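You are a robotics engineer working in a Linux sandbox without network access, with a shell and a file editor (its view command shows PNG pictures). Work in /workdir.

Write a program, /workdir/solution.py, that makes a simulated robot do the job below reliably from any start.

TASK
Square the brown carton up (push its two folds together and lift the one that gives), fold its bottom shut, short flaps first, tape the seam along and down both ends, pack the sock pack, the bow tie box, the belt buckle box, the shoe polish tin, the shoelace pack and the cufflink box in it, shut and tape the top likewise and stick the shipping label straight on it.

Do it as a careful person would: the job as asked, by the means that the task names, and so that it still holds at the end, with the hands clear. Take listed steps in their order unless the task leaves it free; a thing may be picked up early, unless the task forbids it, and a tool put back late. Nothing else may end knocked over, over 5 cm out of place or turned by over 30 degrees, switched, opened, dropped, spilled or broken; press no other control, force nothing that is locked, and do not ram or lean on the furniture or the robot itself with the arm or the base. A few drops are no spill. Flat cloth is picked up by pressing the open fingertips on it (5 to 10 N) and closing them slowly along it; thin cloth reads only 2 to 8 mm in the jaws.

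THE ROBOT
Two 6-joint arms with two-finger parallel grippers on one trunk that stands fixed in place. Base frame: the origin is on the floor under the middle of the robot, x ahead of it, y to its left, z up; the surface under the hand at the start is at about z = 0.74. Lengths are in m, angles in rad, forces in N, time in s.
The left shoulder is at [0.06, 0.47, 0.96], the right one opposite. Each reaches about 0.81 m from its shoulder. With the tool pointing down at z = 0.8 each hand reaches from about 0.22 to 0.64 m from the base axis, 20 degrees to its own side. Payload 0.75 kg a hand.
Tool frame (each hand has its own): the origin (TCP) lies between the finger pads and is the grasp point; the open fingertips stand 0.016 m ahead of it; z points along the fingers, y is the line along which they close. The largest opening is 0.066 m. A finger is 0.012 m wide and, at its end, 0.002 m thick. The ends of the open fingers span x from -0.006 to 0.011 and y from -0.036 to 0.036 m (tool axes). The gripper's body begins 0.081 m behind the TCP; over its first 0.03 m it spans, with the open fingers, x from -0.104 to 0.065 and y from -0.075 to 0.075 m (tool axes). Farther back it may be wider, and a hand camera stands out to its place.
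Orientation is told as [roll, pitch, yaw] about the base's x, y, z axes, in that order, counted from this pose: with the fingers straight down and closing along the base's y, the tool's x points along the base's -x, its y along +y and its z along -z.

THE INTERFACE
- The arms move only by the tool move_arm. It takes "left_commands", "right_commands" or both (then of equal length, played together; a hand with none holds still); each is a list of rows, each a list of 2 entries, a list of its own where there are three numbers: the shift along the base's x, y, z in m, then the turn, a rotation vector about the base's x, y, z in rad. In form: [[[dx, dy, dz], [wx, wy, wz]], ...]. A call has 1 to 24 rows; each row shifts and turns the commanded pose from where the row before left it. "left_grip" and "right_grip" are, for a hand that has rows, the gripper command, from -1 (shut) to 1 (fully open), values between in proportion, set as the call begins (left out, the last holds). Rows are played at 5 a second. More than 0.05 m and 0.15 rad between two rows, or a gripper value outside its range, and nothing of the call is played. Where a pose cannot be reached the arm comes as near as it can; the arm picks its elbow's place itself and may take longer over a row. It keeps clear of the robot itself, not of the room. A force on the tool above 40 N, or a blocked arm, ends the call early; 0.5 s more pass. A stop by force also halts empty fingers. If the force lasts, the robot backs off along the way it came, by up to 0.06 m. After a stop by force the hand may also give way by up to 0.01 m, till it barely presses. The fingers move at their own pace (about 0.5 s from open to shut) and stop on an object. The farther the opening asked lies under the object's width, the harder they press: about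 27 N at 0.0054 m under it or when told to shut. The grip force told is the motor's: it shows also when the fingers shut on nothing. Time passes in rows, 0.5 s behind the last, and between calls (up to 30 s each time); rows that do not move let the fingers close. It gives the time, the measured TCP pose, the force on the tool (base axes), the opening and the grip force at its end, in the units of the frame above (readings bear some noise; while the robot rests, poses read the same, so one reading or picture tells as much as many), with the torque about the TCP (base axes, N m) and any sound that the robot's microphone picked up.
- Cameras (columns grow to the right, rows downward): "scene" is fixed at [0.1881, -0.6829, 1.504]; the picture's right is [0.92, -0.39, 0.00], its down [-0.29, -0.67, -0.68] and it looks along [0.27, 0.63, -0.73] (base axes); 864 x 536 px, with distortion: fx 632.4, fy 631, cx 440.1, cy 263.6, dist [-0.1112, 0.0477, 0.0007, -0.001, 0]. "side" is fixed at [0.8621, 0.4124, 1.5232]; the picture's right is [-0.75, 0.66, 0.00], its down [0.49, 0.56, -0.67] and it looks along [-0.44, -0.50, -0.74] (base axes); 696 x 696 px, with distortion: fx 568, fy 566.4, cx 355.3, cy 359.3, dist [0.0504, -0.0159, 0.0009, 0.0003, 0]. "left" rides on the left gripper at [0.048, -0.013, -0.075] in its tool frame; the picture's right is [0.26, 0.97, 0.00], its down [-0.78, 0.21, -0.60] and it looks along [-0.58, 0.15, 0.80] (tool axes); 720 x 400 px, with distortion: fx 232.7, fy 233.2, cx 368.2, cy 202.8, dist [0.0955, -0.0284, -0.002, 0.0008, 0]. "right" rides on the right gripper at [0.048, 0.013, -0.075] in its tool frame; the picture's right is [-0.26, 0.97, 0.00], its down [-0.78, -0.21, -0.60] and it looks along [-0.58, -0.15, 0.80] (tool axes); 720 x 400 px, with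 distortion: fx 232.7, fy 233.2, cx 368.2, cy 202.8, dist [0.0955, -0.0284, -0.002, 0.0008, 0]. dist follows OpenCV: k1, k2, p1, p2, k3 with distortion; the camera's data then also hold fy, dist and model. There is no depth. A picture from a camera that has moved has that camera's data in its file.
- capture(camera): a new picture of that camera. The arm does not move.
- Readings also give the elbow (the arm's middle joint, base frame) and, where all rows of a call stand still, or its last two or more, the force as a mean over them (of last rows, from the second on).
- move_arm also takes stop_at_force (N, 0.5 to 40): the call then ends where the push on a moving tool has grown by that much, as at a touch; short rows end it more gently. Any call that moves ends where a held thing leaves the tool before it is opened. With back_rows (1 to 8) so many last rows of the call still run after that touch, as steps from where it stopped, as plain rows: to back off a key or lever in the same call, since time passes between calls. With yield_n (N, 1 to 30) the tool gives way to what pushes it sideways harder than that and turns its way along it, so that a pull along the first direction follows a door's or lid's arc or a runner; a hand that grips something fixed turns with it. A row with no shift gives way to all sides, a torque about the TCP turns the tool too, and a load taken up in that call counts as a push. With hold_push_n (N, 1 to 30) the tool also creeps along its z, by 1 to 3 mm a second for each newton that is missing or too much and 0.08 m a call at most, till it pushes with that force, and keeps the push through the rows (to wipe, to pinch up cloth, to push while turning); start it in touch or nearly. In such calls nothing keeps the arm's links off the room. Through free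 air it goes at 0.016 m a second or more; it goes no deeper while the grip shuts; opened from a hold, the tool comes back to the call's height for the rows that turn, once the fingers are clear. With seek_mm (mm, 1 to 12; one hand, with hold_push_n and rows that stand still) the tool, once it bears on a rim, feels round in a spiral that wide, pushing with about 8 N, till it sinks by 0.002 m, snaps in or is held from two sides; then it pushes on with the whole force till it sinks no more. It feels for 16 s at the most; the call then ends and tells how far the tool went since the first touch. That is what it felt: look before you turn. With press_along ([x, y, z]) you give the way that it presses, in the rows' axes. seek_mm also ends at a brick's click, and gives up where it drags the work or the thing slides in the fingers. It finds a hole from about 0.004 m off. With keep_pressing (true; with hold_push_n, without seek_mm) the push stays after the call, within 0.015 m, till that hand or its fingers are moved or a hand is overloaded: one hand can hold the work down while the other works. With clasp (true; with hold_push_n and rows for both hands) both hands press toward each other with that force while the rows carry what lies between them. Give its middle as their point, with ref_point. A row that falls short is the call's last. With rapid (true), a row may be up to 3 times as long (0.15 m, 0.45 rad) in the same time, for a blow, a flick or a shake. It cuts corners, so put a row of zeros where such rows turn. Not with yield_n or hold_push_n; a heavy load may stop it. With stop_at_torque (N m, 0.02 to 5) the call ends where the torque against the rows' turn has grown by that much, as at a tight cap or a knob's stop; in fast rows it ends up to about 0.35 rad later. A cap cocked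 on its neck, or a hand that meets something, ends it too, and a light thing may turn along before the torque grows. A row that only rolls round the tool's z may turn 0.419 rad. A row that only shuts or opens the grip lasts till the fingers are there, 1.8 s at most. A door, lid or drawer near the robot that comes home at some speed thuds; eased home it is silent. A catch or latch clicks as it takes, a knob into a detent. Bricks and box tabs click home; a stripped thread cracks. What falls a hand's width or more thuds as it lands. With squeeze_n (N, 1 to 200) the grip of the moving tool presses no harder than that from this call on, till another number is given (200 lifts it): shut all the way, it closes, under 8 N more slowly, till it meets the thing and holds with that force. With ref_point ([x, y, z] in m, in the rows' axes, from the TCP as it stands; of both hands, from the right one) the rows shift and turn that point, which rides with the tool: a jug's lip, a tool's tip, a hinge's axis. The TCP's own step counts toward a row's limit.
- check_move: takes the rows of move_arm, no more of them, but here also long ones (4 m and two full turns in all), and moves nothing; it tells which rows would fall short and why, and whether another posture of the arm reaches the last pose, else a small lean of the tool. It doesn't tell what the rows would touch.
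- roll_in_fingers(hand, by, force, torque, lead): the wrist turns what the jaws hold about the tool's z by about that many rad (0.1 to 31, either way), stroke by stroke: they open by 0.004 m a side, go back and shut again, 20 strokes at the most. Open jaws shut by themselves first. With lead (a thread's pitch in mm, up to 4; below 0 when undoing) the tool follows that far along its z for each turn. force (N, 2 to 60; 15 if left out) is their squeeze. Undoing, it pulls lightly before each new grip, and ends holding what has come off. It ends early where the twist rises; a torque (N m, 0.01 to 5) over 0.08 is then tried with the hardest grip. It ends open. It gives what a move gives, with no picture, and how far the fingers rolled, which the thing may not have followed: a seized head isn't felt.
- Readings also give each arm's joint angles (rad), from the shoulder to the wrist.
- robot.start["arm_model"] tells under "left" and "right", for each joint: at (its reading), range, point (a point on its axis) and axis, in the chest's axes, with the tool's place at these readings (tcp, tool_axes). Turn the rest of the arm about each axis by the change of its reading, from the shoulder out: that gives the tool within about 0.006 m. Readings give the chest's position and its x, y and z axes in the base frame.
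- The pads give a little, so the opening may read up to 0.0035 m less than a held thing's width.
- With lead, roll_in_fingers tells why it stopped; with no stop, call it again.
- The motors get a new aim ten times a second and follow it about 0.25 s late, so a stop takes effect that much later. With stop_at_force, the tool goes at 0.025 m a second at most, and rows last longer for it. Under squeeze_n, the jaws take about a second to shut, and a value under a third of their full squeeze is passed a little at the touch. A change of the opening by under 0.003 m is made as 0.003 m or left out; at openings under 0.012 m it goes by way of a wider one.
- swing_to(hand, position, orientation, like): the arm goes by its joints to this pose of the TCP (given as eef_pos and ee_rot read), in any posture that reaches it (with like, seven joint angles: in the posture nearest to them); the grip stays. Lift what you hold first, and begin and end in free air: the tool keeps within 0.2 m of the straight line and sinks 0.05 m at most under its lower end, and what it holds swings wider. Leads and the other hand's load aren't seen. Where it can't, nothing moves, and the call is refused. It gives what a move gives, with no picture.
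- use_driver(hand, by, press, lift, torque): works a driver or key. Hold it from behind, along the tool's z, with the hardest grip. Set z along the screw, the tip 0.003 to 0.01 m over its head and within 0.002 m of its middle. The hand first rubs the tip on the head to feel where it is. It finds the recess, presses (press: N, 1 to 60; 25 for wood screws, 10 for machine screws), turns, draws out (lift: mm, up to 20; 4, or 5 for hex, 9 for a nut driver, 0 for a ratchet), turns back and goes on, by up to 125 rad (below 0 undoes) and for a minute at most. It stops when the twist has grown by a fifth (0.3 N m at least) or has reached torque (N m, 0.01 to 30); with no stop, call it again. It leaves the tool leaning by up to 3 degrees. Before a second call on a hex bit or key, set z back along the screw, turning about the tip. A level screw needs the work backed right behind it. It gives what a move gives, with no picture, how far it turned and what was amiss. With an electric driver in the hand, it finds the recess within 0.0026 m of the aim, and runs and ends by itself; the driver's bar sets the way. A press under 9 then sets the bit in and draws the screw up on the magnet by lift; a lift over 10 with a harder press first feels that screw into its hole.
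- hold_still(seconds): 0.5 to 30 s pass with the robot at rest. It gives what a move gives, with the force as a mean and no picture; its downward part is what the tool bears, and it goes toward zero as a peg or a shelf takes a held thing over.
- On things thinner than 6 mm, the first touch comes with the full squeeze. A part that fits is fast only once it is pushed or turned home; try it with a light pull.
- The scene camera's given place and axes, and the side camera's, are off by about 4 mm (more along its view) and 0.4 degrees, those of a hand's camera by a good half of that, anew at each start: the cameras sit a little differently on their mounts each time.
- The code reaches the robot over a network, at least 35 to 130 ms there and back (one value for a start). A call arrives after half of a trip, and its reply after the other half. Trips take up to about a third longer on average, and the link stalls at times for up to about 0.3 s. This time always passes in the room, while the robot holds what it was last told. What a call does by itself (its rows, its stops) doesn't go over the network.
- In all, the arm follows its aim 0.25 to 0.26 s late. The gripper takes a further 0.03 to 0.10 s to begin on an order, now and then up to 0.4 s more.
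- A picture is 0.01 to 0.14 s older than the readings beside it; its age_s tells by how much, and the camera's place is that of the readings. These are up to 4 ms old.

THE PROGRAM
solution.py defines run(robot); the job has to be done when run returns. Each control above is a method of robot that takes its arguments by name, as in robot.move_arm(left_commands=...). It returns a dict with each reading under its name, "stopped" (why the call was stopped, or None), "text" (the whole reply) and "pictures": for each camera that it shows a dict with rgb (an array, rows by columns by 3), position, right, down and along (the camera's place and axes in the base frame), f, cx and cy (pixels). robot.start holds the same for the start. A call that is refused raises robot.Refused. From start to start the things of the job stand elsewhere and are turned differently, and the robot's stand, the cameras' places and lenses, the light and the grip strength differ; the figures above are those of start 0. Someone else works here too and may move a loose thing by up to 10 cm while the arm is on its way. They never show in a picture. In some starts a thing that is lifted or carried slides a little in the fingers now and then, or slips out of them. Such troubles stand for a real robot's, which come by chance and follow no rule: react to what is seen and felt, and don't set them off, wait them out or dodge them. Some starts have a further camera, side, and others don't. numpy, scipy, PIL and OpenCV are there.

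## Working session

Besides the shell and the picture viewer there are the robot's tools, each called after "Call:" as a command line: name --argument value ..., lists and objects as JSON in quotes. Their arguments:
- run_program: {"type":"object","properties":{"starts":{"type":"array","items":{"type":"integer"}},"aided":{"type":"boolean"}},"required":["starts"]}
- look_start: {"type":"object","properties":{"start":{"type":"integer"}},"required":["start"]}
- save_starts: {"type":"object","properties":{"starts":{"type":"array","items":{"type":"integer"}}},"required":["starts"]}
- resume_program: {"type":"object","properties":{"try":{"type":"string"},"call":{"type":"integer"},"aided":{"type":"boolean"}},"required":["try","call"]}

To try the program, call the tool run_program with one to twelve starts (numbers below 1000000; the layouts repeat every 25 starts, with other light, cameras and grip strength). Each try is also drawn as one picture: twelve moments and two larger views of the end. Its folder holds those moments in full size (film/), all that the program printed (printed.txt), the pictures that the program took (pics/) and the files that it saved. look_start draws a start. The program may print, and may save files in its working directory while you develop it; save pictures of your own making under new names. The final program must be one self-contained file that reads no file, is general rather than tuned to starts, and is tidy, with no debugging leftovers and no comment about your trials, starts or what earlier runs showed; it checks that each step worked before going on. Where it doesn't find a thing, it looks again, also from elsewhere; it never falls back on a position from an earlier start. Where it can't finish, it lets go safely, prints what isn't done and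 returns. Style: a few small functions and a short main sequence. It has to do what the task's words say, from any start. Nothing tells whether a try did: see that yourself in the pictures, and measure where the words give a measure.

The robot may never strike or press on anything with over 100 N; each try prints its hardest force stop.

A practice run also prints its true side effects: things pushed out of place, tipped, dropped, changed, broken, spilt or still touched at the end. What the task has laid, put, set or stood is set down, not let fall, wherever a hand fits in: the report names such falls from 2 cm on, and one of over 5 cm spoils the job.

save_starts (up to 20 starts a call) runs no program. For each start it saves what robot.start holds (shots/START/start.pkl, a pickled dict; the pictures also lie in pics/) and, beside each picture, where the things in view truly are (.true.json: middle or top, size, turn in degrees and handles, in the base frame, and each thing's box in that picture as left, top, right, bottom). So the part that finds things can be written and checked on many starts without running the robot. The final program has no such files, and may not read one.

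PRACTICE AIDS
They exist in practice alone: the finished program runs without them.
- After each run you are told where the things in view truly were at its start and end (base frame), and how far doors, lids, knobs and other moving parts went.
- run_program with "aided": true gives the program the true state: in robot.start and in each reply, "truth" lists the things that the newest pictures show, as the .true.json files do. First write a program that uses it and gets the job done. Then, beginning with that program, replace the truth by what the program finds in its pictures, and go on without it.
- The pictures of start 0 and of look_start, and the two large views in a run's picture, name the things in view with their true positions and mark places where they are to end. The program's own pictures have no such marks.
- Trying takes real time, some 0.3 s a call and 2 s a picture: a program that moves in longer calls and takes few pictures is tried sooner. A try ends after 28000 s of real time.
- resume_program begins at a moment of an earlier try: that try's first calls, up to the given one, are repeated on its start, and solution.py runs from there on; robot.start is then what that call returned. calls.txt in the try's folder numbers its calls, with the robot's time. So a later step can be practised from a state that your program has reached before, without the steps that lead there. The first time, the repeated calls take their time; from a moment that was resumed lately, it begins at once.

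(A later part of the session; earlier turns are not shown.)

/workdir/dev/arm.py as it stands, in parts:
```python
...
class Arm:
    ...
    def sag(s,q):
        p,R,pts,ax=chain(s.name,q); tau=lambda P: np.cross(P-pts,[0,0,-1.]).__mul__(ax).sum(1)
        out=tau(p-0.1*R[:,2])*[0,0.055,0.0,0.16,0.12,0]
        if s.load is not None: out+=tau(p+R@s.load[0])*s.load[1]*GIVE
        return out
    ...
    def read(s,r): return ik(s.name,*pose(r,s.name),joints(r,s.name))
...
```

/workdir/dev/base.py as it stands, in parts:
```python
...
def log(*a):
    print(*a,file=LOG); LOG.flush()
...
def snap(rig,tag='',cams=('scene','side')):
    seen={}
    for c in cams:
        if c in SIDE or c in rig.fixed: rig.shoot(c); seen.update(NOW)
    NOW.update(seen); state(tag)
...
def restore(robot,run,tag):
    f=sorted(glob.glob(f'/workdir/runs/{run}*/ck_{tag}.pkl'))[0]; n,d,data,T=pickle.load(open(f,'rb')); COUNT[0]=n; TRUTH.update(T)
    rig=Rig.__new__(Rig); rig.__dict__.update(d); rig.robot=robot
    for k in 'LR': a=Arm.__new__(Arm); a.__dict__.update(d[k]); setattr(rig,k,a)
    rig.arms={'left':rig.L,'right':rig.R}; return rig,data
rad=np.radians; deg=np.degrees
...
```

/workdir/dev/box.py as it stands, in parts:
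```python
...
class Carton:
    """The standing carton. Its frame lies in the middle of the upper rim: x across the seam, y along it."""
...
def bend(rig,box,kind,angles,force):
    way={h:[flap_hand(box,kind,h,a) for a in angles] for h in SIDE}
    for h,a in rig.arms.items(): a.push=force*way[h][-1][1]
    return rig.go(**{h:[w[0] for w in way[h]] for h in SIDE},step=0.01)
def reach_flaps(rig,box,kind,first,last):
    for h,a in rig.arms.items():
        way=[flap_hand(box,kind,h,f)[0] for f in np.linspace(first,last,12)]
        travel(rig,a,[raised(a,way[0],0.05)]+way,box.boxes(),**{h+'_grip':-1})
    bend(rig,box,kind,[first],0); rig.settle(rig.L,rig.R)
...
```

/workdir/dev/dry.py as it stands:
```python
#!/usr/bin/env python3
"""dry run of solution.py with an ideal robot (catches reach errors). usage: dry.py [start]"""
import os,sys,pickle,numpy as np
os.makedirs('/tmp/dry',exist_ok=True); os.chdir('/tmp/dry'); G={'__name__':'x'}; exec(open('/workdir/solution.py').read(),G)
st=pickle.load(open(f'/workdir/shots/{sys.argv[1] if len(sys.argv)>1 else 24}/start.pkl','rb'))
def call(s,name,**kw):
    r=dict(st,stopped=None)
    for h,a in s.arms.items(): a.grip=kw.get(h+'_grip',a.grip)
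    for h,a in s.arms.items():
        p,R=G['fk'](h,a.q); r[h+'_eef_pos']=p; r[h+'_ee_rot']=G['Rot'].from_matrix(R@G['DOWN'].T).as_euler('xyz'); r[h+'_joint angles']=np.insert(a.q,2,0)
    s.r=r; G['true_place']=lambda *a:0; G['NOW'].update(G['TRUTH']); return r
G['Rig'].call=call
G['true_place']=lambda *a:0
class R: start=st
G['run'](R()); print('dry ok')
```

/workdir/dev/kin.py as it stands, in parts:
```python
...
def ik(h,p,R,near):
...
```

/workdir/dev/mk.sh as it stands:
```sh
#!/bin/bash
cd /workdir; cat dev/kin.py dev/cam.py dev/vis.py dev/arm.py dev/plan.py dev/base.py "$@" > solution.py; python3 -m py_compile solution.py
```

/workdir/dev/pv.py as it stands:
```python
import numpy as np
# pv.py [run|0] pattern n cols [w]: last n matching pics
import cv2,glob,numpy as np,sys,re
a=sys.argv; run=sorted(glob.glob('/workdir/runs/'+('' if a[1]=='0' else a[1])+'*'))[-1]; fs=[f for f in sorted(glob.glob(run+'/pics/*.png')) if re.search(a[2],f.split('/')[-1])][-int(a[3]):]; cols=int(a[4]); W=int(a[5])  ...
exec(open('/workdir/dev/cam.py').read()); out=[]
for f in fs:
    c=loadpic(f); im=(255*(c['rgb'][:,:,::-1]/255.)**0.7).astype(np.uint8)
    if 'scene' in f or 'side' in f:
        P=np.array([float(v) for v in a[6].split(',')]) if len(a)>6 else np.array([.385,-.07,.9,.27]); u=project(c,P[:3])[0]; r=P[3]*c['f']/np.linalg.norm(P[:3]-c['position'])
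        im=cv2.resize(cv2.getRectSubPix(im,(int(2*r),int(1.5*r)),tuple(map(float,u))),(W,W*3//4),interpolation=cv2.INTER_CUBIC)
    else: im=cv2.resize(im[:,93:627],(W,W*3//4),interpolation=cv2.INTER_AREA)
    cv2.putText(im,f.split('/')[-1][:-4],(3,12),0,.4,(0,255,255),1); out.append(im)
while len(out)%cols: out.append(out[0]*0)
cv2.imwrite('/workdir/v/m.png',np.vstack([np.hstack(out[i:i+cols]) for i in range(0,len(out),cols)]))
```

```bash
cd /workdir; dev/lg | sed -n '1,/CHECKPOINT/p' | cut -c1-200; echo; dev/lg '##' 048 | head -5
```

```text
98 r at [ 0.485 -0.143 1.078] err [-2 0 6] rot [13 -5 -1] F [13.3,7.5,4.2] w 0.0325 q [ 0.54 0.49 0.87 0.32 1.53 -1. ]
99 r at [ 0.383 -0.107 1.068] err [40 -3 4] rot [ -60 -222 759] F [8.7,7.9,3.3] w 0.0325 q [0.8 0.24 1.26 0.12 1.34 1.39]
100 r at [ 0.342 -0.106 1.065] err [-2 -2 0] rot [ 0 -4 0] F [7.0,9.0,3.0] w 0.0325 q [0.89 0.14 1.42 0.05 1.26 2.28]
101 r at [ 0.306 -0.082 1.044] err [-3 -1 -3] rot [-4 3 4] F [-0.9,-1.1,1.3] w 0.0325 q [0.94 0.17 1.44 0.15 1.26 2.47]
102 r at [ 0.306 -0.083 0.985] err [-4 -2 -2] rot [-5 5 1] F [-0.3,1.2,4.2] w 0.0325 q [0.94 0.19 1.61 0.17 1.08 2.43]
103 r at [ 0.309 -0.081 0.986] err [ 0 0 -1] rot [7 2 3] F [-4.1,-4.8,-1.9] w 0.0325 q [0.94 0.2 1.6 0.18 1.07 2.42]
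104 r at [ 0.31 -0.081 0.988] err [1 0 1] rot [ 7 -1 4] F [-4.8,-4.4,0.7] w 0.0024 q [0.94 0.2 1.6 0.18 1.08 2.42]
105 r at [ 0.337 -0.142 0.987] err [ 2 -1 0] rot [ 3 -5 -1] F [4.3,2.9,9.3] w 0.0024 q [0.75 0.3 1.45 0.27 1.47 1.31]
106 r at [ 0.337 -0.142 0.987] err [ 2 -1 0] rot [ 3 -5 -5] F [6.8,2.6,7.9] w 0.0024 q [0.75 0.3 1.45 0.27 1.47 1.31]
107 r at [ 0.337 -0.143 0.987] err [ 1 -2 0] rot [-4 0 -7] F [3.2,-2.1,5.7] w 0.0024 q [0.75 0.3 1.45 0.27 1.47 1.32]
108 r at [ 0.334 -0.141 0.987] err [-2 0 0] rot [-3 2 1] F [-0.7,-2.4,3.3] w 0.0024 q [0.76 0.3 1.45 0.27 1.47 1.31]
109 l at [0.344 0.504 1.07 ] err [-5 3 -1] rot [ 8 -8 1] F [1.0,2.0,1.3] w 0.0 q [-0.11 -0.37 1.92 -0.01 1.39 -0.01]
110 l at [0.452 0.013 1.07 ] err [-5 -3 1] rot [-8 4 -1] F [-11.7,13.8,-7.1] w 0.0 q [0.84 0.56 0.81 0.05 1.26 0.15]
111 l at [ 0.415 -0.031 1.044] err [-4 -2 1] rot [-1 2 -5] F [-12.3,14.9,-6.5] w 0.0 q [0.9 0.63 0.76 0.14 1.27 0.2 ]
112 l at [ 0.423 -0.018 1.005] err [-6 -3 -1] rot [ -4 7 -11] F [-0.7,-2.3,-4.4] w 0.0 q [0.87 0.59 0.97 0.18 1.12 0.13]
113 l at [0.451 0.025 1. ] err [-11 -8 2] rot [-15 5 -21] F [8.7,-15.4,5.6] w 0.0 q [ 0.77 0.53 1.09 0.25 1.07 -0.01]
113 r at [ 0.313 -0.165 0.978] err [-2 5 3] rot [10 4 -1] F [7.3,8.7,0.1] w 0.0028 q [ 0.65 -0.11 2.18 0.84 0.7 0.53]
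 ## 115 bent ([0.332,-0.136,0.88],-35.0,90) inside [0.382,-0.064,0.927] | wall . 85.1 | bot -38.3 -0 -31.7 0 | top -0.2 . . . | gun None
117 l at [ 0.428 -0.014 1.007] err [-1 1 1] rot [-5 -1 5] F [-9.6,11.8,-3.2] w 0.0 q [0.86 0.58 0.98 0.17 1.11 0.14]
117 r at [ 0.321 -0.154 0.984] err [-2 4 1] rot [3 8 4] F [-4.4,-6.2,-2.1] w 0.0024 q [0.71 0.04 1.85 0.44 1.04 1.04]
118 r at [ 0.321 -0.154 0.984] err [-3 3 0] rot [ 0 11 6] F [-6.0,-5.8,-2.4] w 0.0334 q [0.71 0.05 1.85 0.44 1.04 1.04]
119 l at [ 0.428 -0.013 1.055] err [-2 1 0] rot [-1 0 -1] F [-12.5,14.3,-6.2] w 0.0 q [0.86 0.61 0.77 0.16 1.3 0.17]
119 r at [ 0.309 -0.172 1.04 ] err [-3 3 0] rot [ 9 -1 10] F [-0.4,0.9,-4.3] w 0.0334 q [ 0.69 -0.07 1.8 0.41 1.18 1.09]
 ## 121 spread ([0.333,-0.135,0.879],-35.0,90) inside [0.383,-0.064,0.926] | wall 85.3 85.3 | bot -19.2 -0 -15.3 0 | top . . . . | gun None
 ## place [ 0.388 -0.068] 55.0 was [ 0.385 -0.07 ] 55.0
122 l at [ 0.427 -0.013 1.056] err [-2 1 1] rot [ 2 0 -1] F [-12.2,13.6,-6.4] w 0.0 q [0.86 0.61 0.76 0.16 1.31 0.17]
123 l at [0.293 0.042 1.071] err [ 4 -2 0] rot [-56 34 98] F [3.4,-10.1,3.2] w 0.0 q [ 1.19 0.17 1.4 -0.35 1.21 -2.14]
124 l at [0.288 0.045 1.071] err [-1 2 1] rot [-1 -6 0] F [4.4,-10.7,2.6] w 0.0 q [ 1.2 0.15 1.43 -0.37 1.21 -2.23]
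125 l at [0.244 0.03 1.037] err [-3 -1 -4] rot [ 8 0 -5] F [-0.7,0.8,1.9] w 0.0 q [ 1.26 0.19 1.45 -0.27 1.22 -2.28]
126 r at [ 0.312 -0.174 1.044] err [0 0 5] rot [ 7 -12 -2] F [5.9,5.2,1.8] w 0.0 q [ 0.69 -0.08 1.8 0.4 1.19 1.11]
127 r at [ 0.539 -0.233 1.074] err [ 0 -2 1] rot [-7 2 -2] F [-9.1,-3.0,-3.7] w 0.0 q [0.4 0.41 1. 0.18 1.42 1. ]
128 r at [ 0.52 -0.167 1.042] err [-4 4 2] rot [-4 2 2] F [-13.5,-6.6,-4.6] w 0.0 q [0.45 0.53 0.93 0.38 1.45 1.12]
129 l at [0.244 0.032 0.989] err [-3 2 -1] rot [ 5 -5 -9] F [-0.3,-1.4,4.5] w 0.0 q [ 1.26 0.21 1.6 -0.29 1.06 -2.23]
129 r at [ 0.519 -0.166 0.995] err [-5 5 5] rot [ 8 -2 9] F [-0.3,0.3,1.4] w 0.0 q [0.45 0.52 1.11 0.4 1.3 1.03]
130 l at [0.25 0.033 0.989] err [ 3 3 -1] rot [-1 8 15] F [-4.4,9.1,-2.2] w 0.0 q [ 1.25 0.21 1.59 -0.28 1.06 -2.23]
130 r at [ 0.527 -0.177 0.99 ] err [ 3 -5 0] rot [-6 -6 -6] F [-0.3,1.3,3.9] w 0.0 q [0.43 0.53 1.11 0.39 1.29 1.03]
131 l at [0.247 0.029 0.99 ] err [ 0 -1 0] rot [ 6 -3 -1] F [-3.8,10.1,-2.8] w 0.0 q [ 1.26 0.22 1.58 -0.29 1.07 -2.23]
131 r at [ 0.525 -0.173 0.989] err [ 0 -1 -1] rot [ 1 4 -6] F [-12.0,-5.9,-3.0] w 0.0 q [0.44 0.53 1.11 0.4 1.29 1.03]
132 l at [ 0.292 -0.006 1.002] err [-3 -3 0] rot [ -1 -1 -12] F [-8.1,13.9,-2.9] w 0.0 q [ 1.18 0.39 1.27 -0.21 1.2 -2.38]
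132 r at [ 0.486 -0.146 0.998] err [ 8 -9 -3] rot [ -6 1 -20] F [-5.9,-10.3,-2.6] w 0.0 q [0.54 0.48 1.15 0.33 1.31 1.15]
133 l at [ 0.321 -0.035 0.982] err [-6 -9 35] rot [-63 -36 -24] F [-11.7,15.8,21.8] w 0.0 q [ 1.12 0.58 1. -0.12 1.31 -2.47]
133 r at [ 0.457 -0.122 0.955] err [ 8 -10 9] rot [ 5 -13 -20] F [-9.1,-12.9,11.2] w 0.0 q [0.65 0.61 1.04 0.2 1.46 1.26]
134 l at [ 0.323 -0.033 0.984] err [ 7 -15 68] rot [-144 -127 -11] F [5.4,-13.3,6.8] w 0.0 q [ 1.1 0.64 0.89 -0.06 1.43 -2.5 ]
134 r at [ 0.458 -0.119 0.954] err [-2 0 38] rot [102 26 -20] F [-1.0,-1.7,1.2] w 0.0 q [0.68 0.6 1.04 0.11 1.44 1.29]
 !! ['stopped in row 6 (left hand): the force on the tool passed its limit at 40 N (the readings are from after the stop); the commanded pose is now the measured one']
135 l at [ 0.307 -0.018 0.963] err [ 1 -6 58] rot [-96 -52 -9] F [-10.5,21.0,24.3] w 0.0 q [ 1.08 0.71 0.82 0.03 1.6 -2.52]
135 r at [ 0.466 -0.109 0.951] err [-5 17 47] rot [ 77 -59 32] F [-16.9,-9.8,26.1] w 0.0 q [ 0.76 0.63 1. -0.08 1.41 1.33]
 ## 137 deep ([0.36,-0.097,0.878],-7.0,90) inside [0.372,-0.01,0.925] | wall 56 56 | bot -31.8 47.9 -15.1 20.5 | top . . . . | gun None
139 l at [ 0.319 -0.025 0.987] err [-3 -3 14] rot [-24 -19 -13] F [7.5,-15.8,2.6] w 0.0 q [ 1.13 0.54 1.07 -0.16 1.28 -2.45]
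139 r at [ 0.453 -0.116 0.977] err [0 1 3] rot [15 -1 0] F [11.8,9.9,1.0] w 0.0 q [0.64 0.53 1.12 0.27 1.37 1.23]
140 l at [ 0.318 -0.024 1.058] err [-4 -2 15] rot [-26 -16 -18] F [-8.8,15.4,-6.7] w 0.0 q [ 1.13 0.56 0.79 -0.14 1.53 -2.5 ]
140 r at [ 0.455 -0.117 1.048] err [2 0 4] rot [10 -9 -2] F [-11.9,-8.9,-5.5] w 0.0 q [0.64 0.55 0.85 0.25 1.61 1.31]
 ## 142 short ([0.417,-0.143,0.921],-1.0,99) inside [0.407,-0.049,0.951] | wall 75 75 | bot -29.6 25.7 -15 6.9 | top . . . . | gun None
 ## place [ 0.444 -0.061] 89.0 was [ 0.388 -0.068] 55.0
CHECKPOINT short 142

 ## 112 bent ([0.335,-0.138,0.88],-35.0,90) inside [0.385,-0.067,0.927] | wall . 88.1 | bot -38.1 -0 -30.4 0 | top -0.6 . . . | gun None
 ## 118 spread ([0.334,-0.139,0.879],-36.0,90) inside [0.385,-0.068,0.926] | wall 88.4 88.4 | bot -19.1 -0 -14.6 0 | top . . . . | gun None
 ## place [ 0.386 -0.07 ] 54.0 was [ 0.385 -0.07 ] 55.0
 ## 135 deep ([0.332,-0.137,0.879],-35.0,90) inside [0.382,-0.066,0.926] | wall 87.8 87.8 | bot . 153 . 160.8 | top . 0 . 0 | gun None
 ## 140 short ([0.332,-0.137,0.879],-35.0,90) inside [0.381,-0.067,0.926] | wall 87.7 87.7 | bot -19.1 91.9 -14.6 97.2 | top . . . . | gun None
```

```bash
cd /workdir; dev/lg . 048 | sed -n '1,42p' | cut -c1-170; ls -la dev/box.py dev/plan.py runs/048*/log.txt
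```

```text
98 r at [ 0.485 -0.143 1.078] err [-2 0 6] rot [13 -5 -1] F [13.3,7.5,4.2] w 0.0325 q [ 0.54 0.49 0.87 0.32 1.53 -1. ]
99 r at [ 0.382 -0.107 1.068] err [39 -2 3] rot [ -62 -224 762] F [9.0,8.5,3.9] w 0.0325 q [0.8 0.24 1.26 0.12 1.34 1.39]
100 r at [ 0.342 -0.106 1.066] err [-1 -2 1] rot [ 0 -4 1] F [7.1,8.9,3.3] w 0.0325 q [0.89 0.14 1.42 0.05 1.27 2.28]
101 r at [ 0.307 -0.082 1.045] err [-2 -1 -2] rot [-2 7 -3] F [0.2,0.1,2.2] w 0.0325 q [0.94 0.17 1.44 0.16 1.27 2.47]
102 r at [ 0.306 -0.083 0.986] err [-3 -2 -1] rot [-2 5 6] F [-0.5,0.8,4.2] w 0.0325 q [0.94 0.19 1.61 0.17 1.08 2.42]
103 r at [ 0.309 -0.082 0.986] err [ 0 -1 -1] rot [ 2 -4 -1] F [-5.2,-6.9,-2.3] w 0.0325 q [0.94 0.19 1.61 0.17 1.07 2.42]
104 r at [ 0.311 -0.083 0.986] err [ 2 -2 -1] rot [ -2 -8 -12] F [-4.7,-6.4,0.9] w 0.0025 q [0.94 0.2 1.6 0.16 1.07 2.44]
105 r at [ 0.336 -0.142 0.987] err [ 1 -1 0] rot [-6 -2 -7] F [0.8,1.1,5.4] w 0.0024 q [0.75 0.3 1.45 0.27 1.47 1.32]
106 l at [0.344 0.504 1.07 ] err [-5 3 -1] rot [ 8 -5 1] F [-1.3,0.2,-0.1] w 0.0 q [-0.11 -0.37 1.92 -0.01 1.39 -0.01]
107 l at [0.454 0.016 1.07 ] err [-3 -1 1] rot [-7 -2 -5] F [-11.5,13.3,-6.5] w 0.0 q [0.83 0.55 0.82 0.05 1.25 0.14]
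108 l at [ 0.416 -0.028 1.041] err [-4 1 -1] rot [ 1 1 -5] F [-12.3,14.9,-6.6] w 0.0 q [0.9 0.62 0.79 0.14 1.26 0.19]
109 l at [ 0.425 -0.017 1.006] err [-4 -2 1] rot [-5 6 -6] F [-0.2,-1.9,-5.1] w 0.0 q [0.87 0.59 0.97 0.18 1.12 0.14]
110 l at [0.449 0.023 1.001] err [-13 -9 2] rot [-16 5 -24] F [4.9,-11.2,2.2] w 0.0 q [ 0.77 0.53 1.09 0.25 1.08 -0.01]
110 r at [ 0.318 -0.169 0.977] err [3 1 3] rot [ 3 4 -9] F [8.5,8.5,-1.8] w 0.0028 q [ 0.63 -0.1 2.17 0.83 0.71 0.54]
 ## 112 bent ([0.335,-0.138,0.88],-35.0,90) inside [0.385,-0.067,0.927] | wall . 88.1 | bot -38.1 -0 -30.4 0 | top -0.6 . . . | gun None
114 l at [ 0.428 -0.014 1.007] err [-1 1 1] rot [-1 2 4] F [-7.3,9.7,-2.0] w 0.0 q [0.86 0.59 0.97 0.17 1.12 0.14]
114 r at [ 0.325 -0.157 0.983] err [1 0 0] rot [ 0 2 -13] F [-5.4,-5.5,-2.0] w 0.0024 q [0.7 0.04 1.86 0.44 1.03 1.04]
115 r at [ 0.324 -0.157 0.983] err [0 0 0] rot [ -3 5 -11] F [-5.6,-6.0,-1.5] w 0.0334 q [0.7 0.04 1.86 0.43 1.03 1.04]
116 l at [ 0.428 -0.014 1.057] err [-1 1 1] rot [-6 -3 7] F [-11.0,14.2,-6.5] w 0.0 q [0.86 0.61 0.76 0.16 1.29 0.18]
116 r at [ 0.312 -0.173 1.041] err [0 2 2] rot [ 0 -6 -5] F [0.3,0.6,-3.7] w 0.0334 q [ 0.69 -0.07 1.8 0.39 1.19 1.11]
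 ## 118 spread ([0.334,-0.139,0.879],-36.0,90) inside [0.385,-0.068,0.926] | wall 88.4 88.4 | bot -19.1 -0 -14.6 0 | top . . . . | gun None
 ## place [ 0.386 -0.07 ] 54.0 was [ 0.385 -0.07 ] 55.0
119 l at [ 0.428 -0.014 1.057] err [-1 1 1] rot [-4 -3 6] F [-11.3,14.1,-6.7] w 0.0 q [0.86 0.61 0.76 0.15 1.3 0.18]
120 l at [0.294 0.043 1.069] err [ 6 -2 -1] rot [-55 37 96] F [4.8,-10.9,3.1] w 0.0 q [ 1.18 0.17 1.41 -0.34 1.2 -2.16]
121 l at [0.289 0.047 1.068] err [ 0 2 -2] rot [ 1 -4 2] F [5.7,-11.9,4.4] w 0.0 q [ 1.2 0.15 1.44 -0.36 1.19 -2.25]
122 l at [0.247 0.034 1.037] err [ 0 2 -4] rot [ 7 -1 -2] F [-1.1,0.5,1.4] w 0.0 q [ 1.25 0.18 1.47 -0.26 1.2 -2.31]
123 r at [ 0.312 -0.174 1.046] err [1 0 7] rot [ 8 -18 -8] F [7.0,5.2,1.9] w 0.0 q [ 0.69 -0.08 1.79 0.39 1.18 1.11]
124 r at [ 0.535 -0.236 1.07 ] err [ 0 -2 -1] rot [-1 2 -2] F [-11.8,-4.5,-4.8] w 0.0 q [0.39 0.38 1.06 0.19 1.38 1. ]
125 r at [ 0.517 -0.176 1.04 ] err [-3 -2 1] rot [-1 0 3] F [-7.4,-4.0,-2.2] w 0.0 q [0.44 0.49 1.01 0.38 1.41 1.1 ]
126 l at [0.247 0.034 0.987] err [ 0 2 -3] rot [ 8 -5 -2] F [0.5,-1.5,4.6] w 0.0 q [ 1.26 0.2 1.6 -0.29 1.05 -2.25]
126 r at [ 0.518 -0.175 0.991] err [-3 0 1] rot [4 1 0] F [1.5,0.8,4.5] w 0.0 q [0.44 0.5 1.16 0.4 1.27 1.03]
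127 l at [0.247 0.033 0.987] err [ 0 1 -3] rot [2 8 0] F [-2.7,6.0,-2.8] w 0.0 q [ 1.25 0.21 1.6 -0.27 1.05 -2.26]
127 r at [ 0.52 -0.174 0.989] err [ 0 0 -1] rot [-1 5 5] F [-11.8,-6.3,-1.6] w 0.0 q [0.44 0.51 1.14 0.4 1.28 1.03]
128 l at [0.249 0.032 0.991] err [2 0 1] rot [ 1 -5 0] F [-3.1,9.9,-3.2] w 0.0 q [ 1.25 0.21 1.59 -0.28 1.06 -2.26]
129 l at [0.245 0.031 0.991] err [-2 -1 1] rot [1 1 3] F [-2.8,8.6,-3.8] w 0.0 q [ 1.26 0.21 1.59 -0.28 1.06 -2.25]
130 l at [ 0.287 -0.006 1.006] err [-7 -3 4] rot [-9 4 -6] F [-8.5,13.7,-2.7] w 0.0 q [ 1.18 0.38 1.27 -0.2 1.2 -2.39]
130 r at [ 0.482 -0.147 1.002] err [ 8 -7 0] rot [ -6 -5 -25] F [-7.4,-9.5,-2.5] w 0.0 q [0.54 0.45 1.18 0.33 1.29 1.17]
131 l at [ 0.324 -0.031 0.955] err [-2 -5 9] rot [-22 -7 1] F [-4.4,7.6,3.6] w 0.0 q [ 1.11 0.62 1.01 -0.11 1.31 -2.48]
131 r at [ 0.451 -0.116 0.947] err [ 4 -1 1] rot [-5 -1 -9] F [-7.8,-8.4,2.7] w 0.0 q [0.67 0.62 1.04 0.2 1.45 1.28]
132 l at [ 0.315 -0.021 0.918] err [ 0 -3 2] rot [-11 -3 2] F [-3.9,11.4,-0.9] w 0.0 q [ 1.09 0.74 0.9 -0.01 1.48 -2.52]
132 r at [ 0.456 -0.119 0.915] err [-2 2 -1] rot [-2 7 -2] F [-13.5,-8.0,0.1] w 0.0 q [0.72 0.66 1.07 0.02 1.4 1.34]
133 l at [ 0.303 -0.014 0.909] err [-2 -3 5] rot [-9 -2 -2] F [-5.3,12.3,-0.3] w 0.0 q [ 1.08 0.79 0.85 0.04 1.59 -2.53]
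-rw-r--r-- 1 agent agent  5314 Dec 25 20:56 dev/box.py
-rw-r--r-- 1 agent agent  4402 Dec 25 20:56 dev/plan.py
-rw-r--r-- 1 agent agent 13044 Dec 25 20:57 runs/048_start24/log.txt
```

```bash
cd /workdir; cat >> dev/base.py <<'E'
def restore_at(robot,run,tag,call):
    """dev: calibration from a checkpoint, arm state from the record of that call"""
    rig,data=restore(robot,run,tag); rec=pickle.load(open(sorted(glob.glob(f'/workdir/runs/{run}*/rec.pkl'))[0],'rb')); e=[r for r in rec if r[0]<=call][-1]; COUNT[0]=call
    for h,a in rig.arms.items(): a.q,a.way,a.bias,a.sent=e[2][h][:4]; a.load=e[2][h][5]; a.push=a.pushed=np.zeros(3)
    return rig,data
def lag(rig,tag=''):
    out=[]
    for h,a in rig.arms.items():
        q=a.read(rig.r); c=ik(h,*a.sent,q); out.append(np.round((c-q+a.sag(q))*1000).astype(int))
    log('  ## lag',tag,*out)
E
cat > dev/f2.py <<'E'
def run(robot):
    rig,d=restore_at(robot,'048','open',140); box=Carton([.384,-.068,rad(55)],True); L,R=rig.L,rig.R; box.long=-17; box.short=90; L.grip=R.grip=-1
    reach_flaps(rig,box,'long',box.long-25,90)
    for a in (-30,-20,-10,0,10,20,30,40,50,60,75,90):
        bend(rig,box,'long',[a],2); lag(rig); snap(rig,f'f{a}',['side','left'] if a in (10,30,40) else ['side'])
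E
dev/mk.sh dev/box.py dev/gun.py dev/f2.py; python3 dev/dry.py
```

```text
dry ok
```

Call:
resume_program --try "048_start24" --call 140 --aided true

```text
start 24: the program ran to its end; ended at 263 s after 36 calls; force stops 0; side effects: prize carton back bottom is still touched; prize carton front bottom is still touched; picture: runs/050_start24/film.png
truly, at the start (base frame, m): brown carton middle [0.43, -0.035, 0.742], turned -90.0 degrees; sock pack middle [0.289, 0.184, 0.759], turned 62.0 degrees; brown carton inside top [0.383, -0.035, 0.828], turned -90.0 degrees; bow tie box middle [0.507, 0.162, 0.753], turned 92.0 degrees; belt buckle box middle [0.39, 0.277, 0.752], turned -87.0 degrees; shoe polish tin middle [0.467, 0.264, 0.751], turned 97.0 degrees; shoelace pack middle [0.601, 0.116, 0.75], turned -1.0 degrees; cufflink box middle [0.305, 0.275, 0.755], turned -95.0 degrees; shipping label middle [0.59, 0.225, 0.815], turned -90.0 degrees; small sail middle [0.355, 0.381, 0.779], turned -90.0 degrees; small sail middle [0.355, 0.436, 0.779], turned -90.0 degrees; topmast middle [0.49, 0.355, 0.783], turned -70.0 degrees; brown carton front bottom flap middle [0.334, -0.035, 0.742], turned to 0.0 degrees (shut 90.0, open 0.0); brown carton back bottom flap middle [0.334, -0.205, 0.752], turned to 0.0 degrees (shut 90.0, open 0.0); brown carton left bottom flap middle [0.338, 0.0, 0.749], turned to 0.0 degrees (shut 90.0, open 0.0); brown carton back wall middle [0.43, -0.205, 0.752], turned to 178.0 degrees (shut 90.0, open 0.0)
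truly, at the end (base frame, m): brown carton middle [0.303, -0.163, 0.879], turned -41.0 degrees; sock pack middle [0.289, 0.184, 0.759], turned 62.0 degrees; brown carton inside top [0.36, -0.097, 0.926], turned -41.0 degrees; bow tie box middle [0.507, 0.163, 0.753], turned 92.0 degrees; belt buckle box middle [0.39, 0.277, 0.752], turned -87.0 degrees; shoe polish tin middle [0.467, 0.264, 0.751], turned 97.0 degrees; shoelace pack middle [0.603, 0.117, 0.75], turned -2.0 degrees; cufflink box middle [0.305, 0.275, 0.755], turned -95.0 degrees; shipping label middle [0.59, 0.225, 0.815], turned -90.0 degrees; brown carton back bottom flap middle [0.419, -0.039, 0.975], turned to 5.0 degrees (shut 90.0, open 0.0); brown carton front bottom flap middle [0.331, -0.13, 0.932], turned to 90.3 degrees (shut 90.0, open 0.0); brown carton back wall middle [0.421, -0.036, 0.879], turned to 92.3 degrees (shut 90.0, open 0.0); brown carton right bottom flap middle [0.423, -0.15, 0.923], turned to 96.6 degrees (shut 90.0, open 0.0); brown carton left bottom flap middle [0.302, -0.049, 0.927], turned to 91.7 degrees (shut 90.0, open 0.0); brown carton right wall middle [0.454, -0.179, 0.879], turned to 87.7 degrees (shut 90.0, open 0.0); brown carton left wall middle [0.27, -0.019, 0.879], turned to 87.7 degrees (shut 90.0, open 0.0)
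truly, parts that move: brown carton front bottom flap turns from 90 (shut) to 0 (open) degrees: 0 at the start, -38.6 to 90.3 on the way, 90.3 at the end; brown carton back bottom flap turns from 90 (shut) to 0 (open) degrees: 0 at the start, -30.5 to 21.4 on the way, 5 at the end; brown carton left bottom flap turns from 90 (shut) to 0 (open) degrees: 0 at the start, 0 to 153 on the way, 91.7 at the end; brown carton back wall turns from 90 (shut) to 0 (open) degrees: 178 at the start, 91.3 to 178 on the way, 92.3 at the end; brown carton right bottom flap turns from 90 (shut) to 0 (open) degrees: 0 at the start, 0 to 161.6 on the way, 96.6 at the end; brown carton right wall turns from 90 (shut) to 0 (open) degrees: 88.7 at the start, 87.6 to 88.7 on the way, 87.7 at the end; brown carton left wall turns from 90 (shut) to 0 (open) degrees: 88.7 at the start, 87.6 to 88.7 on the way, 87.7 at the end; brown carton front top flap turns from 90 (shut) to 0 (open) degrees: 0.4 at the start, -0.6 to 0.4 on the way, 0.1 at the end
```

```bash
cd /workdir; dev/lg | tail -49 | cut -c1-140 | sed 's/ w 0.0 q.*//; s/inside \[[^]]*\]//; s/| top.*//'
```

```text
149 l at [0.462 0.05 0.988] err [ 1 -1 1] rot [ 1 0 -3] F [-9.8,7.1,-1.1]
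150 l at [0.452 0.036 1. ] err [-3 -8 3] rot [ -1 -3 -14] F [2.9,-0.7,-3.8]
150 r at [ 0.313 -0.176 1. ] err [1 2 2] rot [-1 -6 7] F [-4.0,-5.8,-2.4]
 ## lag [ 5 -13 -9 -4 -2 4] [ 3 12 -14 1 0 3]
 ## 151 f-30 ([0.332,-0.137,0.879],-35.0,90)  | wall 87.7 87.7 | bot -19.1 91.9 -14.6 97.2 
152 l at [0.446 0.028 1.007] err [-4 -7 4] rot [ -3 0 -10] F [-0.3,1.1,-4.9]
152 r at [ 0.319 -0.169 1.006] err [1 1 2] rot [ 0 -7 5] F [-4.4,-6.4,-3.7]
 ## lag [ 7 -14 -8 -6 -3 0] [ 4 14 -15 0 2 5]
 ## 153 f-20 ([0.331,-0.138,0.879],-35.0,90)  | wall 87.7 87.7 | bot -16.1 91.9 -13.1 97.1 
154 l at [0.444 0.025 1.008] err [ 0 -2 1] rot [ 3 -1 -3] F [-1.0,3.2,-5.3]
154 r at [ 0.325 -0.162 1.009] err [1 0 1] rot [-4 -6 7] F [-4.9,-6.6,-3.4]
 ## lag [ 18 -4 -17 -4 -1 7] [ 8 15 -18 0 -1 9]
 ## 155 f-10 ([0.332,-0.138,0.88],-35.0,90)  | wall 87.7 87.7 | bot -10.3 91.9 -8.6 97.1 
156 l at [0.444 0.021 1.011] err [7 3 2] rot [ 4 -10 10] F [-6.6,11.6,-3.6]
156 r at [ 0.329 -0.152 1.009] err [-1 0 -1] rot [-7 -3 10] F [-7.1,-7.4,-3.8]
 ## lag [ 30 19 -19 2 -1 9] [ 5 17 -23 1 -1 9]
 ## 157 f0 ([0.332,-0.134,0.879],-36.0,90)  | wall 87.7 87.7 | bot -3.9 91.9 -2.9 97 
158 l at [0.439 0.011 1.01 ] err [8 3 2] rot [ 2 -14 12] F [-8.4,12.8,-2.3]
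158 r at [ 0.337 -0.144 1.007] err [ 0 -1 -2] rot [-7 -3 10] F [-6.3,-8.4,-1.2]
 ## lag [ 30 19 -17 3 3 9] [ 9 16 -23 -2 -2 15]
 ## 160 f10 ([0.332,-0.134,0.879],-36.0,90)  | wall 87.7 87.7 | bot 6.2 91.9 6.7 97 
161 l at [0.436 0.005 1.005] err [11 5 0] rot [ 7 -11 16] F [-7.7,13.8,-2.1]
161 r at [ 0.343 -0.135 1.005] err [ 0 -1 -1] rot [-5 -1 4] F [-7.3,-9.9,-0.1]
 ## lag [37 15 -9 4 -4 9] [ 9 19 -23 -3 -5 8]
 ## 162 f20 ([0.332,-0.134,0.879],-36.0,90)  | wall 87.7 87.7 | bot 16.4 91.9 12.9 97 
163 l at [0.436 0.002 0.999] err [17 11 0] rot [ 3 -12 32] F [6.1,2.5,4.2]
163 r at [ 0.349 -0.126 0.999] err [ 0 0 -2] rot [-6 0 4] F [-8.5,-11.4,0.4]
 ## lag [50 23 -7 -2 7 14] [ 6 17 -21 0 -4 4]
 ## 165 f30 ([0.333,-0.134,0.879],-36.0,90)  | wall 87.7 87.7 | bot 27.4 91.9 16.1 97 
166 l at [ 0.437 -0.002 0.993] err [23 15 0] rot [ 11 -13 46] F [2.5,7.3,4.5]
166 r at [ 0.354 -0.118 0.993] err [ 0 0 -1] rot [-3 -1 4] F [-8.6,-9.4,1.3]
 ## lag [57 21 5 10 0 0] [ 6 18 -20 4 -2 -2]
 ## 168 f40 ([0.332,-0.135,0.879],-36.0,90)  | wall 87.7 87.7 | bot 38.6 91.9 19.6 97 
169 l at [ 0.439 -0.005 0.986] err [29 17 2] rot [ 8 -19 58] F [7.6,6.7,5.8]
169 r at [ 0.357 -0.113 0.985] err [-1 -1 0] rot [-3 -4 5] F [-7.5,-9.5,2.4]
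 ## lag [64 20 13 16 3 -3] [ 6 25 -24 6 -1 -6]
 ## 170 f50 ([0.331,-0.137,0.879],-36.0,90)  | wall 87.7 87.7 | bot 48.7 91.9 21.4 97 
171 l at [ 0.438 -0.009 0.977] err [31 18 1] rot [ 4 -14 60] F [7.1,5.3,6.3]
171 r at [ 0.36 -0.11 0.976] err [-1 -2 -1] rot [-4 -2 6] F [-10.1,-11.6,2.7]
 ## lag [ 67 17 15 15 1 -13] [ 7 25 -26 5 -1 -3]
 ## 172 f60 ([0.325,-0.143,0.879],-37.0,90)  | wall 87.7 87.7 | bot 62.9 91.8 19.7 96.9 
173 l at [ 0.428 -0.016 0.961] err [24 13 -2] rot [ 7 -14 40] F [5.9,2.7,4.6]
173 r at [ 0.361 -0.105 0.962] err [-2 -1 -1] rot [0 6 9] F [-1.3,-2.3,6.5]
 ## lag [51 18 6 11 3 -3] [ 8 23 -4 -6 -6 3]
 ## 174 f75 ([0.309,-0.157,0.879],-41.0,90)  | wall 87.7 87.7 | bot 81.1 91.7 9.1 96.7 
175 l at [ 0.422 -0.02 0.947] err [18 10 -3] rot [ 8 -8 32] F [5.0,1.2,4.1]
175 r at [ 0.362 -0.104 0.95 ] err [-2 0 -1] rot [3 3 4] F [-0.9,-2.3,7.7]
 ## lag [37 19 1 8 4 -6] [ 6 26 -6 -8 2 0]
 ## 176 f90 ([0.303,-0.163,0.879],-41.0,90)  | wall 87.7 87.7 | bot 90.3 91.7 5 96.6 
```

```bash
cd /workdir; python3 dev/pv.py 050 '16[4578]_' 4 2 640 .385,-.07,.95,.2
```

```text
Traceback (most recent call last):
  File "/workdir/dev/pv.py", line 14, in <module>
    cv2.imwrite('/workdir/v/m.png',np.vstack([np.hstack(out[i:i+cols]) for i in range(0,len(out),cols)]))
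                                   ~~~~~~~~~^^^^^^^^^^^^^^^^^^^^^^^^^^^^^^^^^^^^^^^^^^^^^^^^^^^^^^^^^^^^
ValueError: need at least one array to concatenate
```

View /workdir/v/m.png

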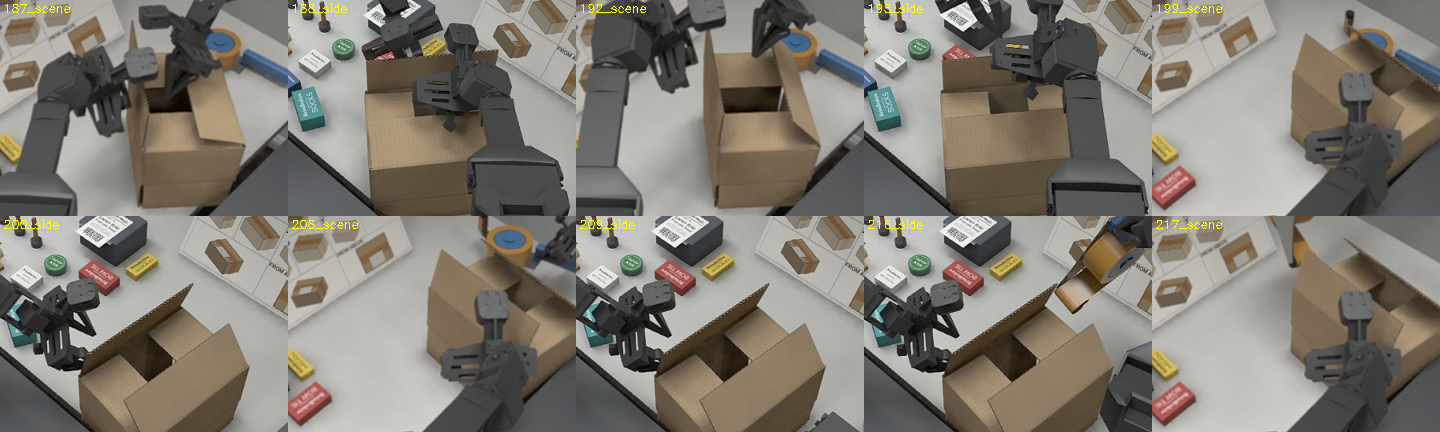

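```bash
cd /workdir; ls runs/050*/pics | grep png | tr '\n' ' '; python3 - <<'E'
import glob,cv2,numpy as np
fs=sorted(glob.glob('/workdir/runs/050*/pics/*left.png'))[-2:]
ims=[(255*(cv2.imread(f)/255.)**0.7).astype(np.uint8) for f in fs]
s=sorted(glob.glob('/workdir/runs/050*/pics/*side.png'))[-4]
im=cv2.imread(s); im=cv2.resize(im[200:600,150:550],(800,800),interpolation=cv2.INTER_CUBIC)
cv2.imwrite('/workdir/v/m.png',np.hstack([np.vstack(ims),(255*(im/255.)**0.7).astype(np.uint8)]))
E
```

```text
174_side.png 186_side.png 188_side.png 190_side.png 192_side.png 194_side.png 195_left.png 197_side.png 199_side.png 200_left.png 202_side.png 203_left.png 206_side.png 208_side.png 210_side.png 212_side.png 
```

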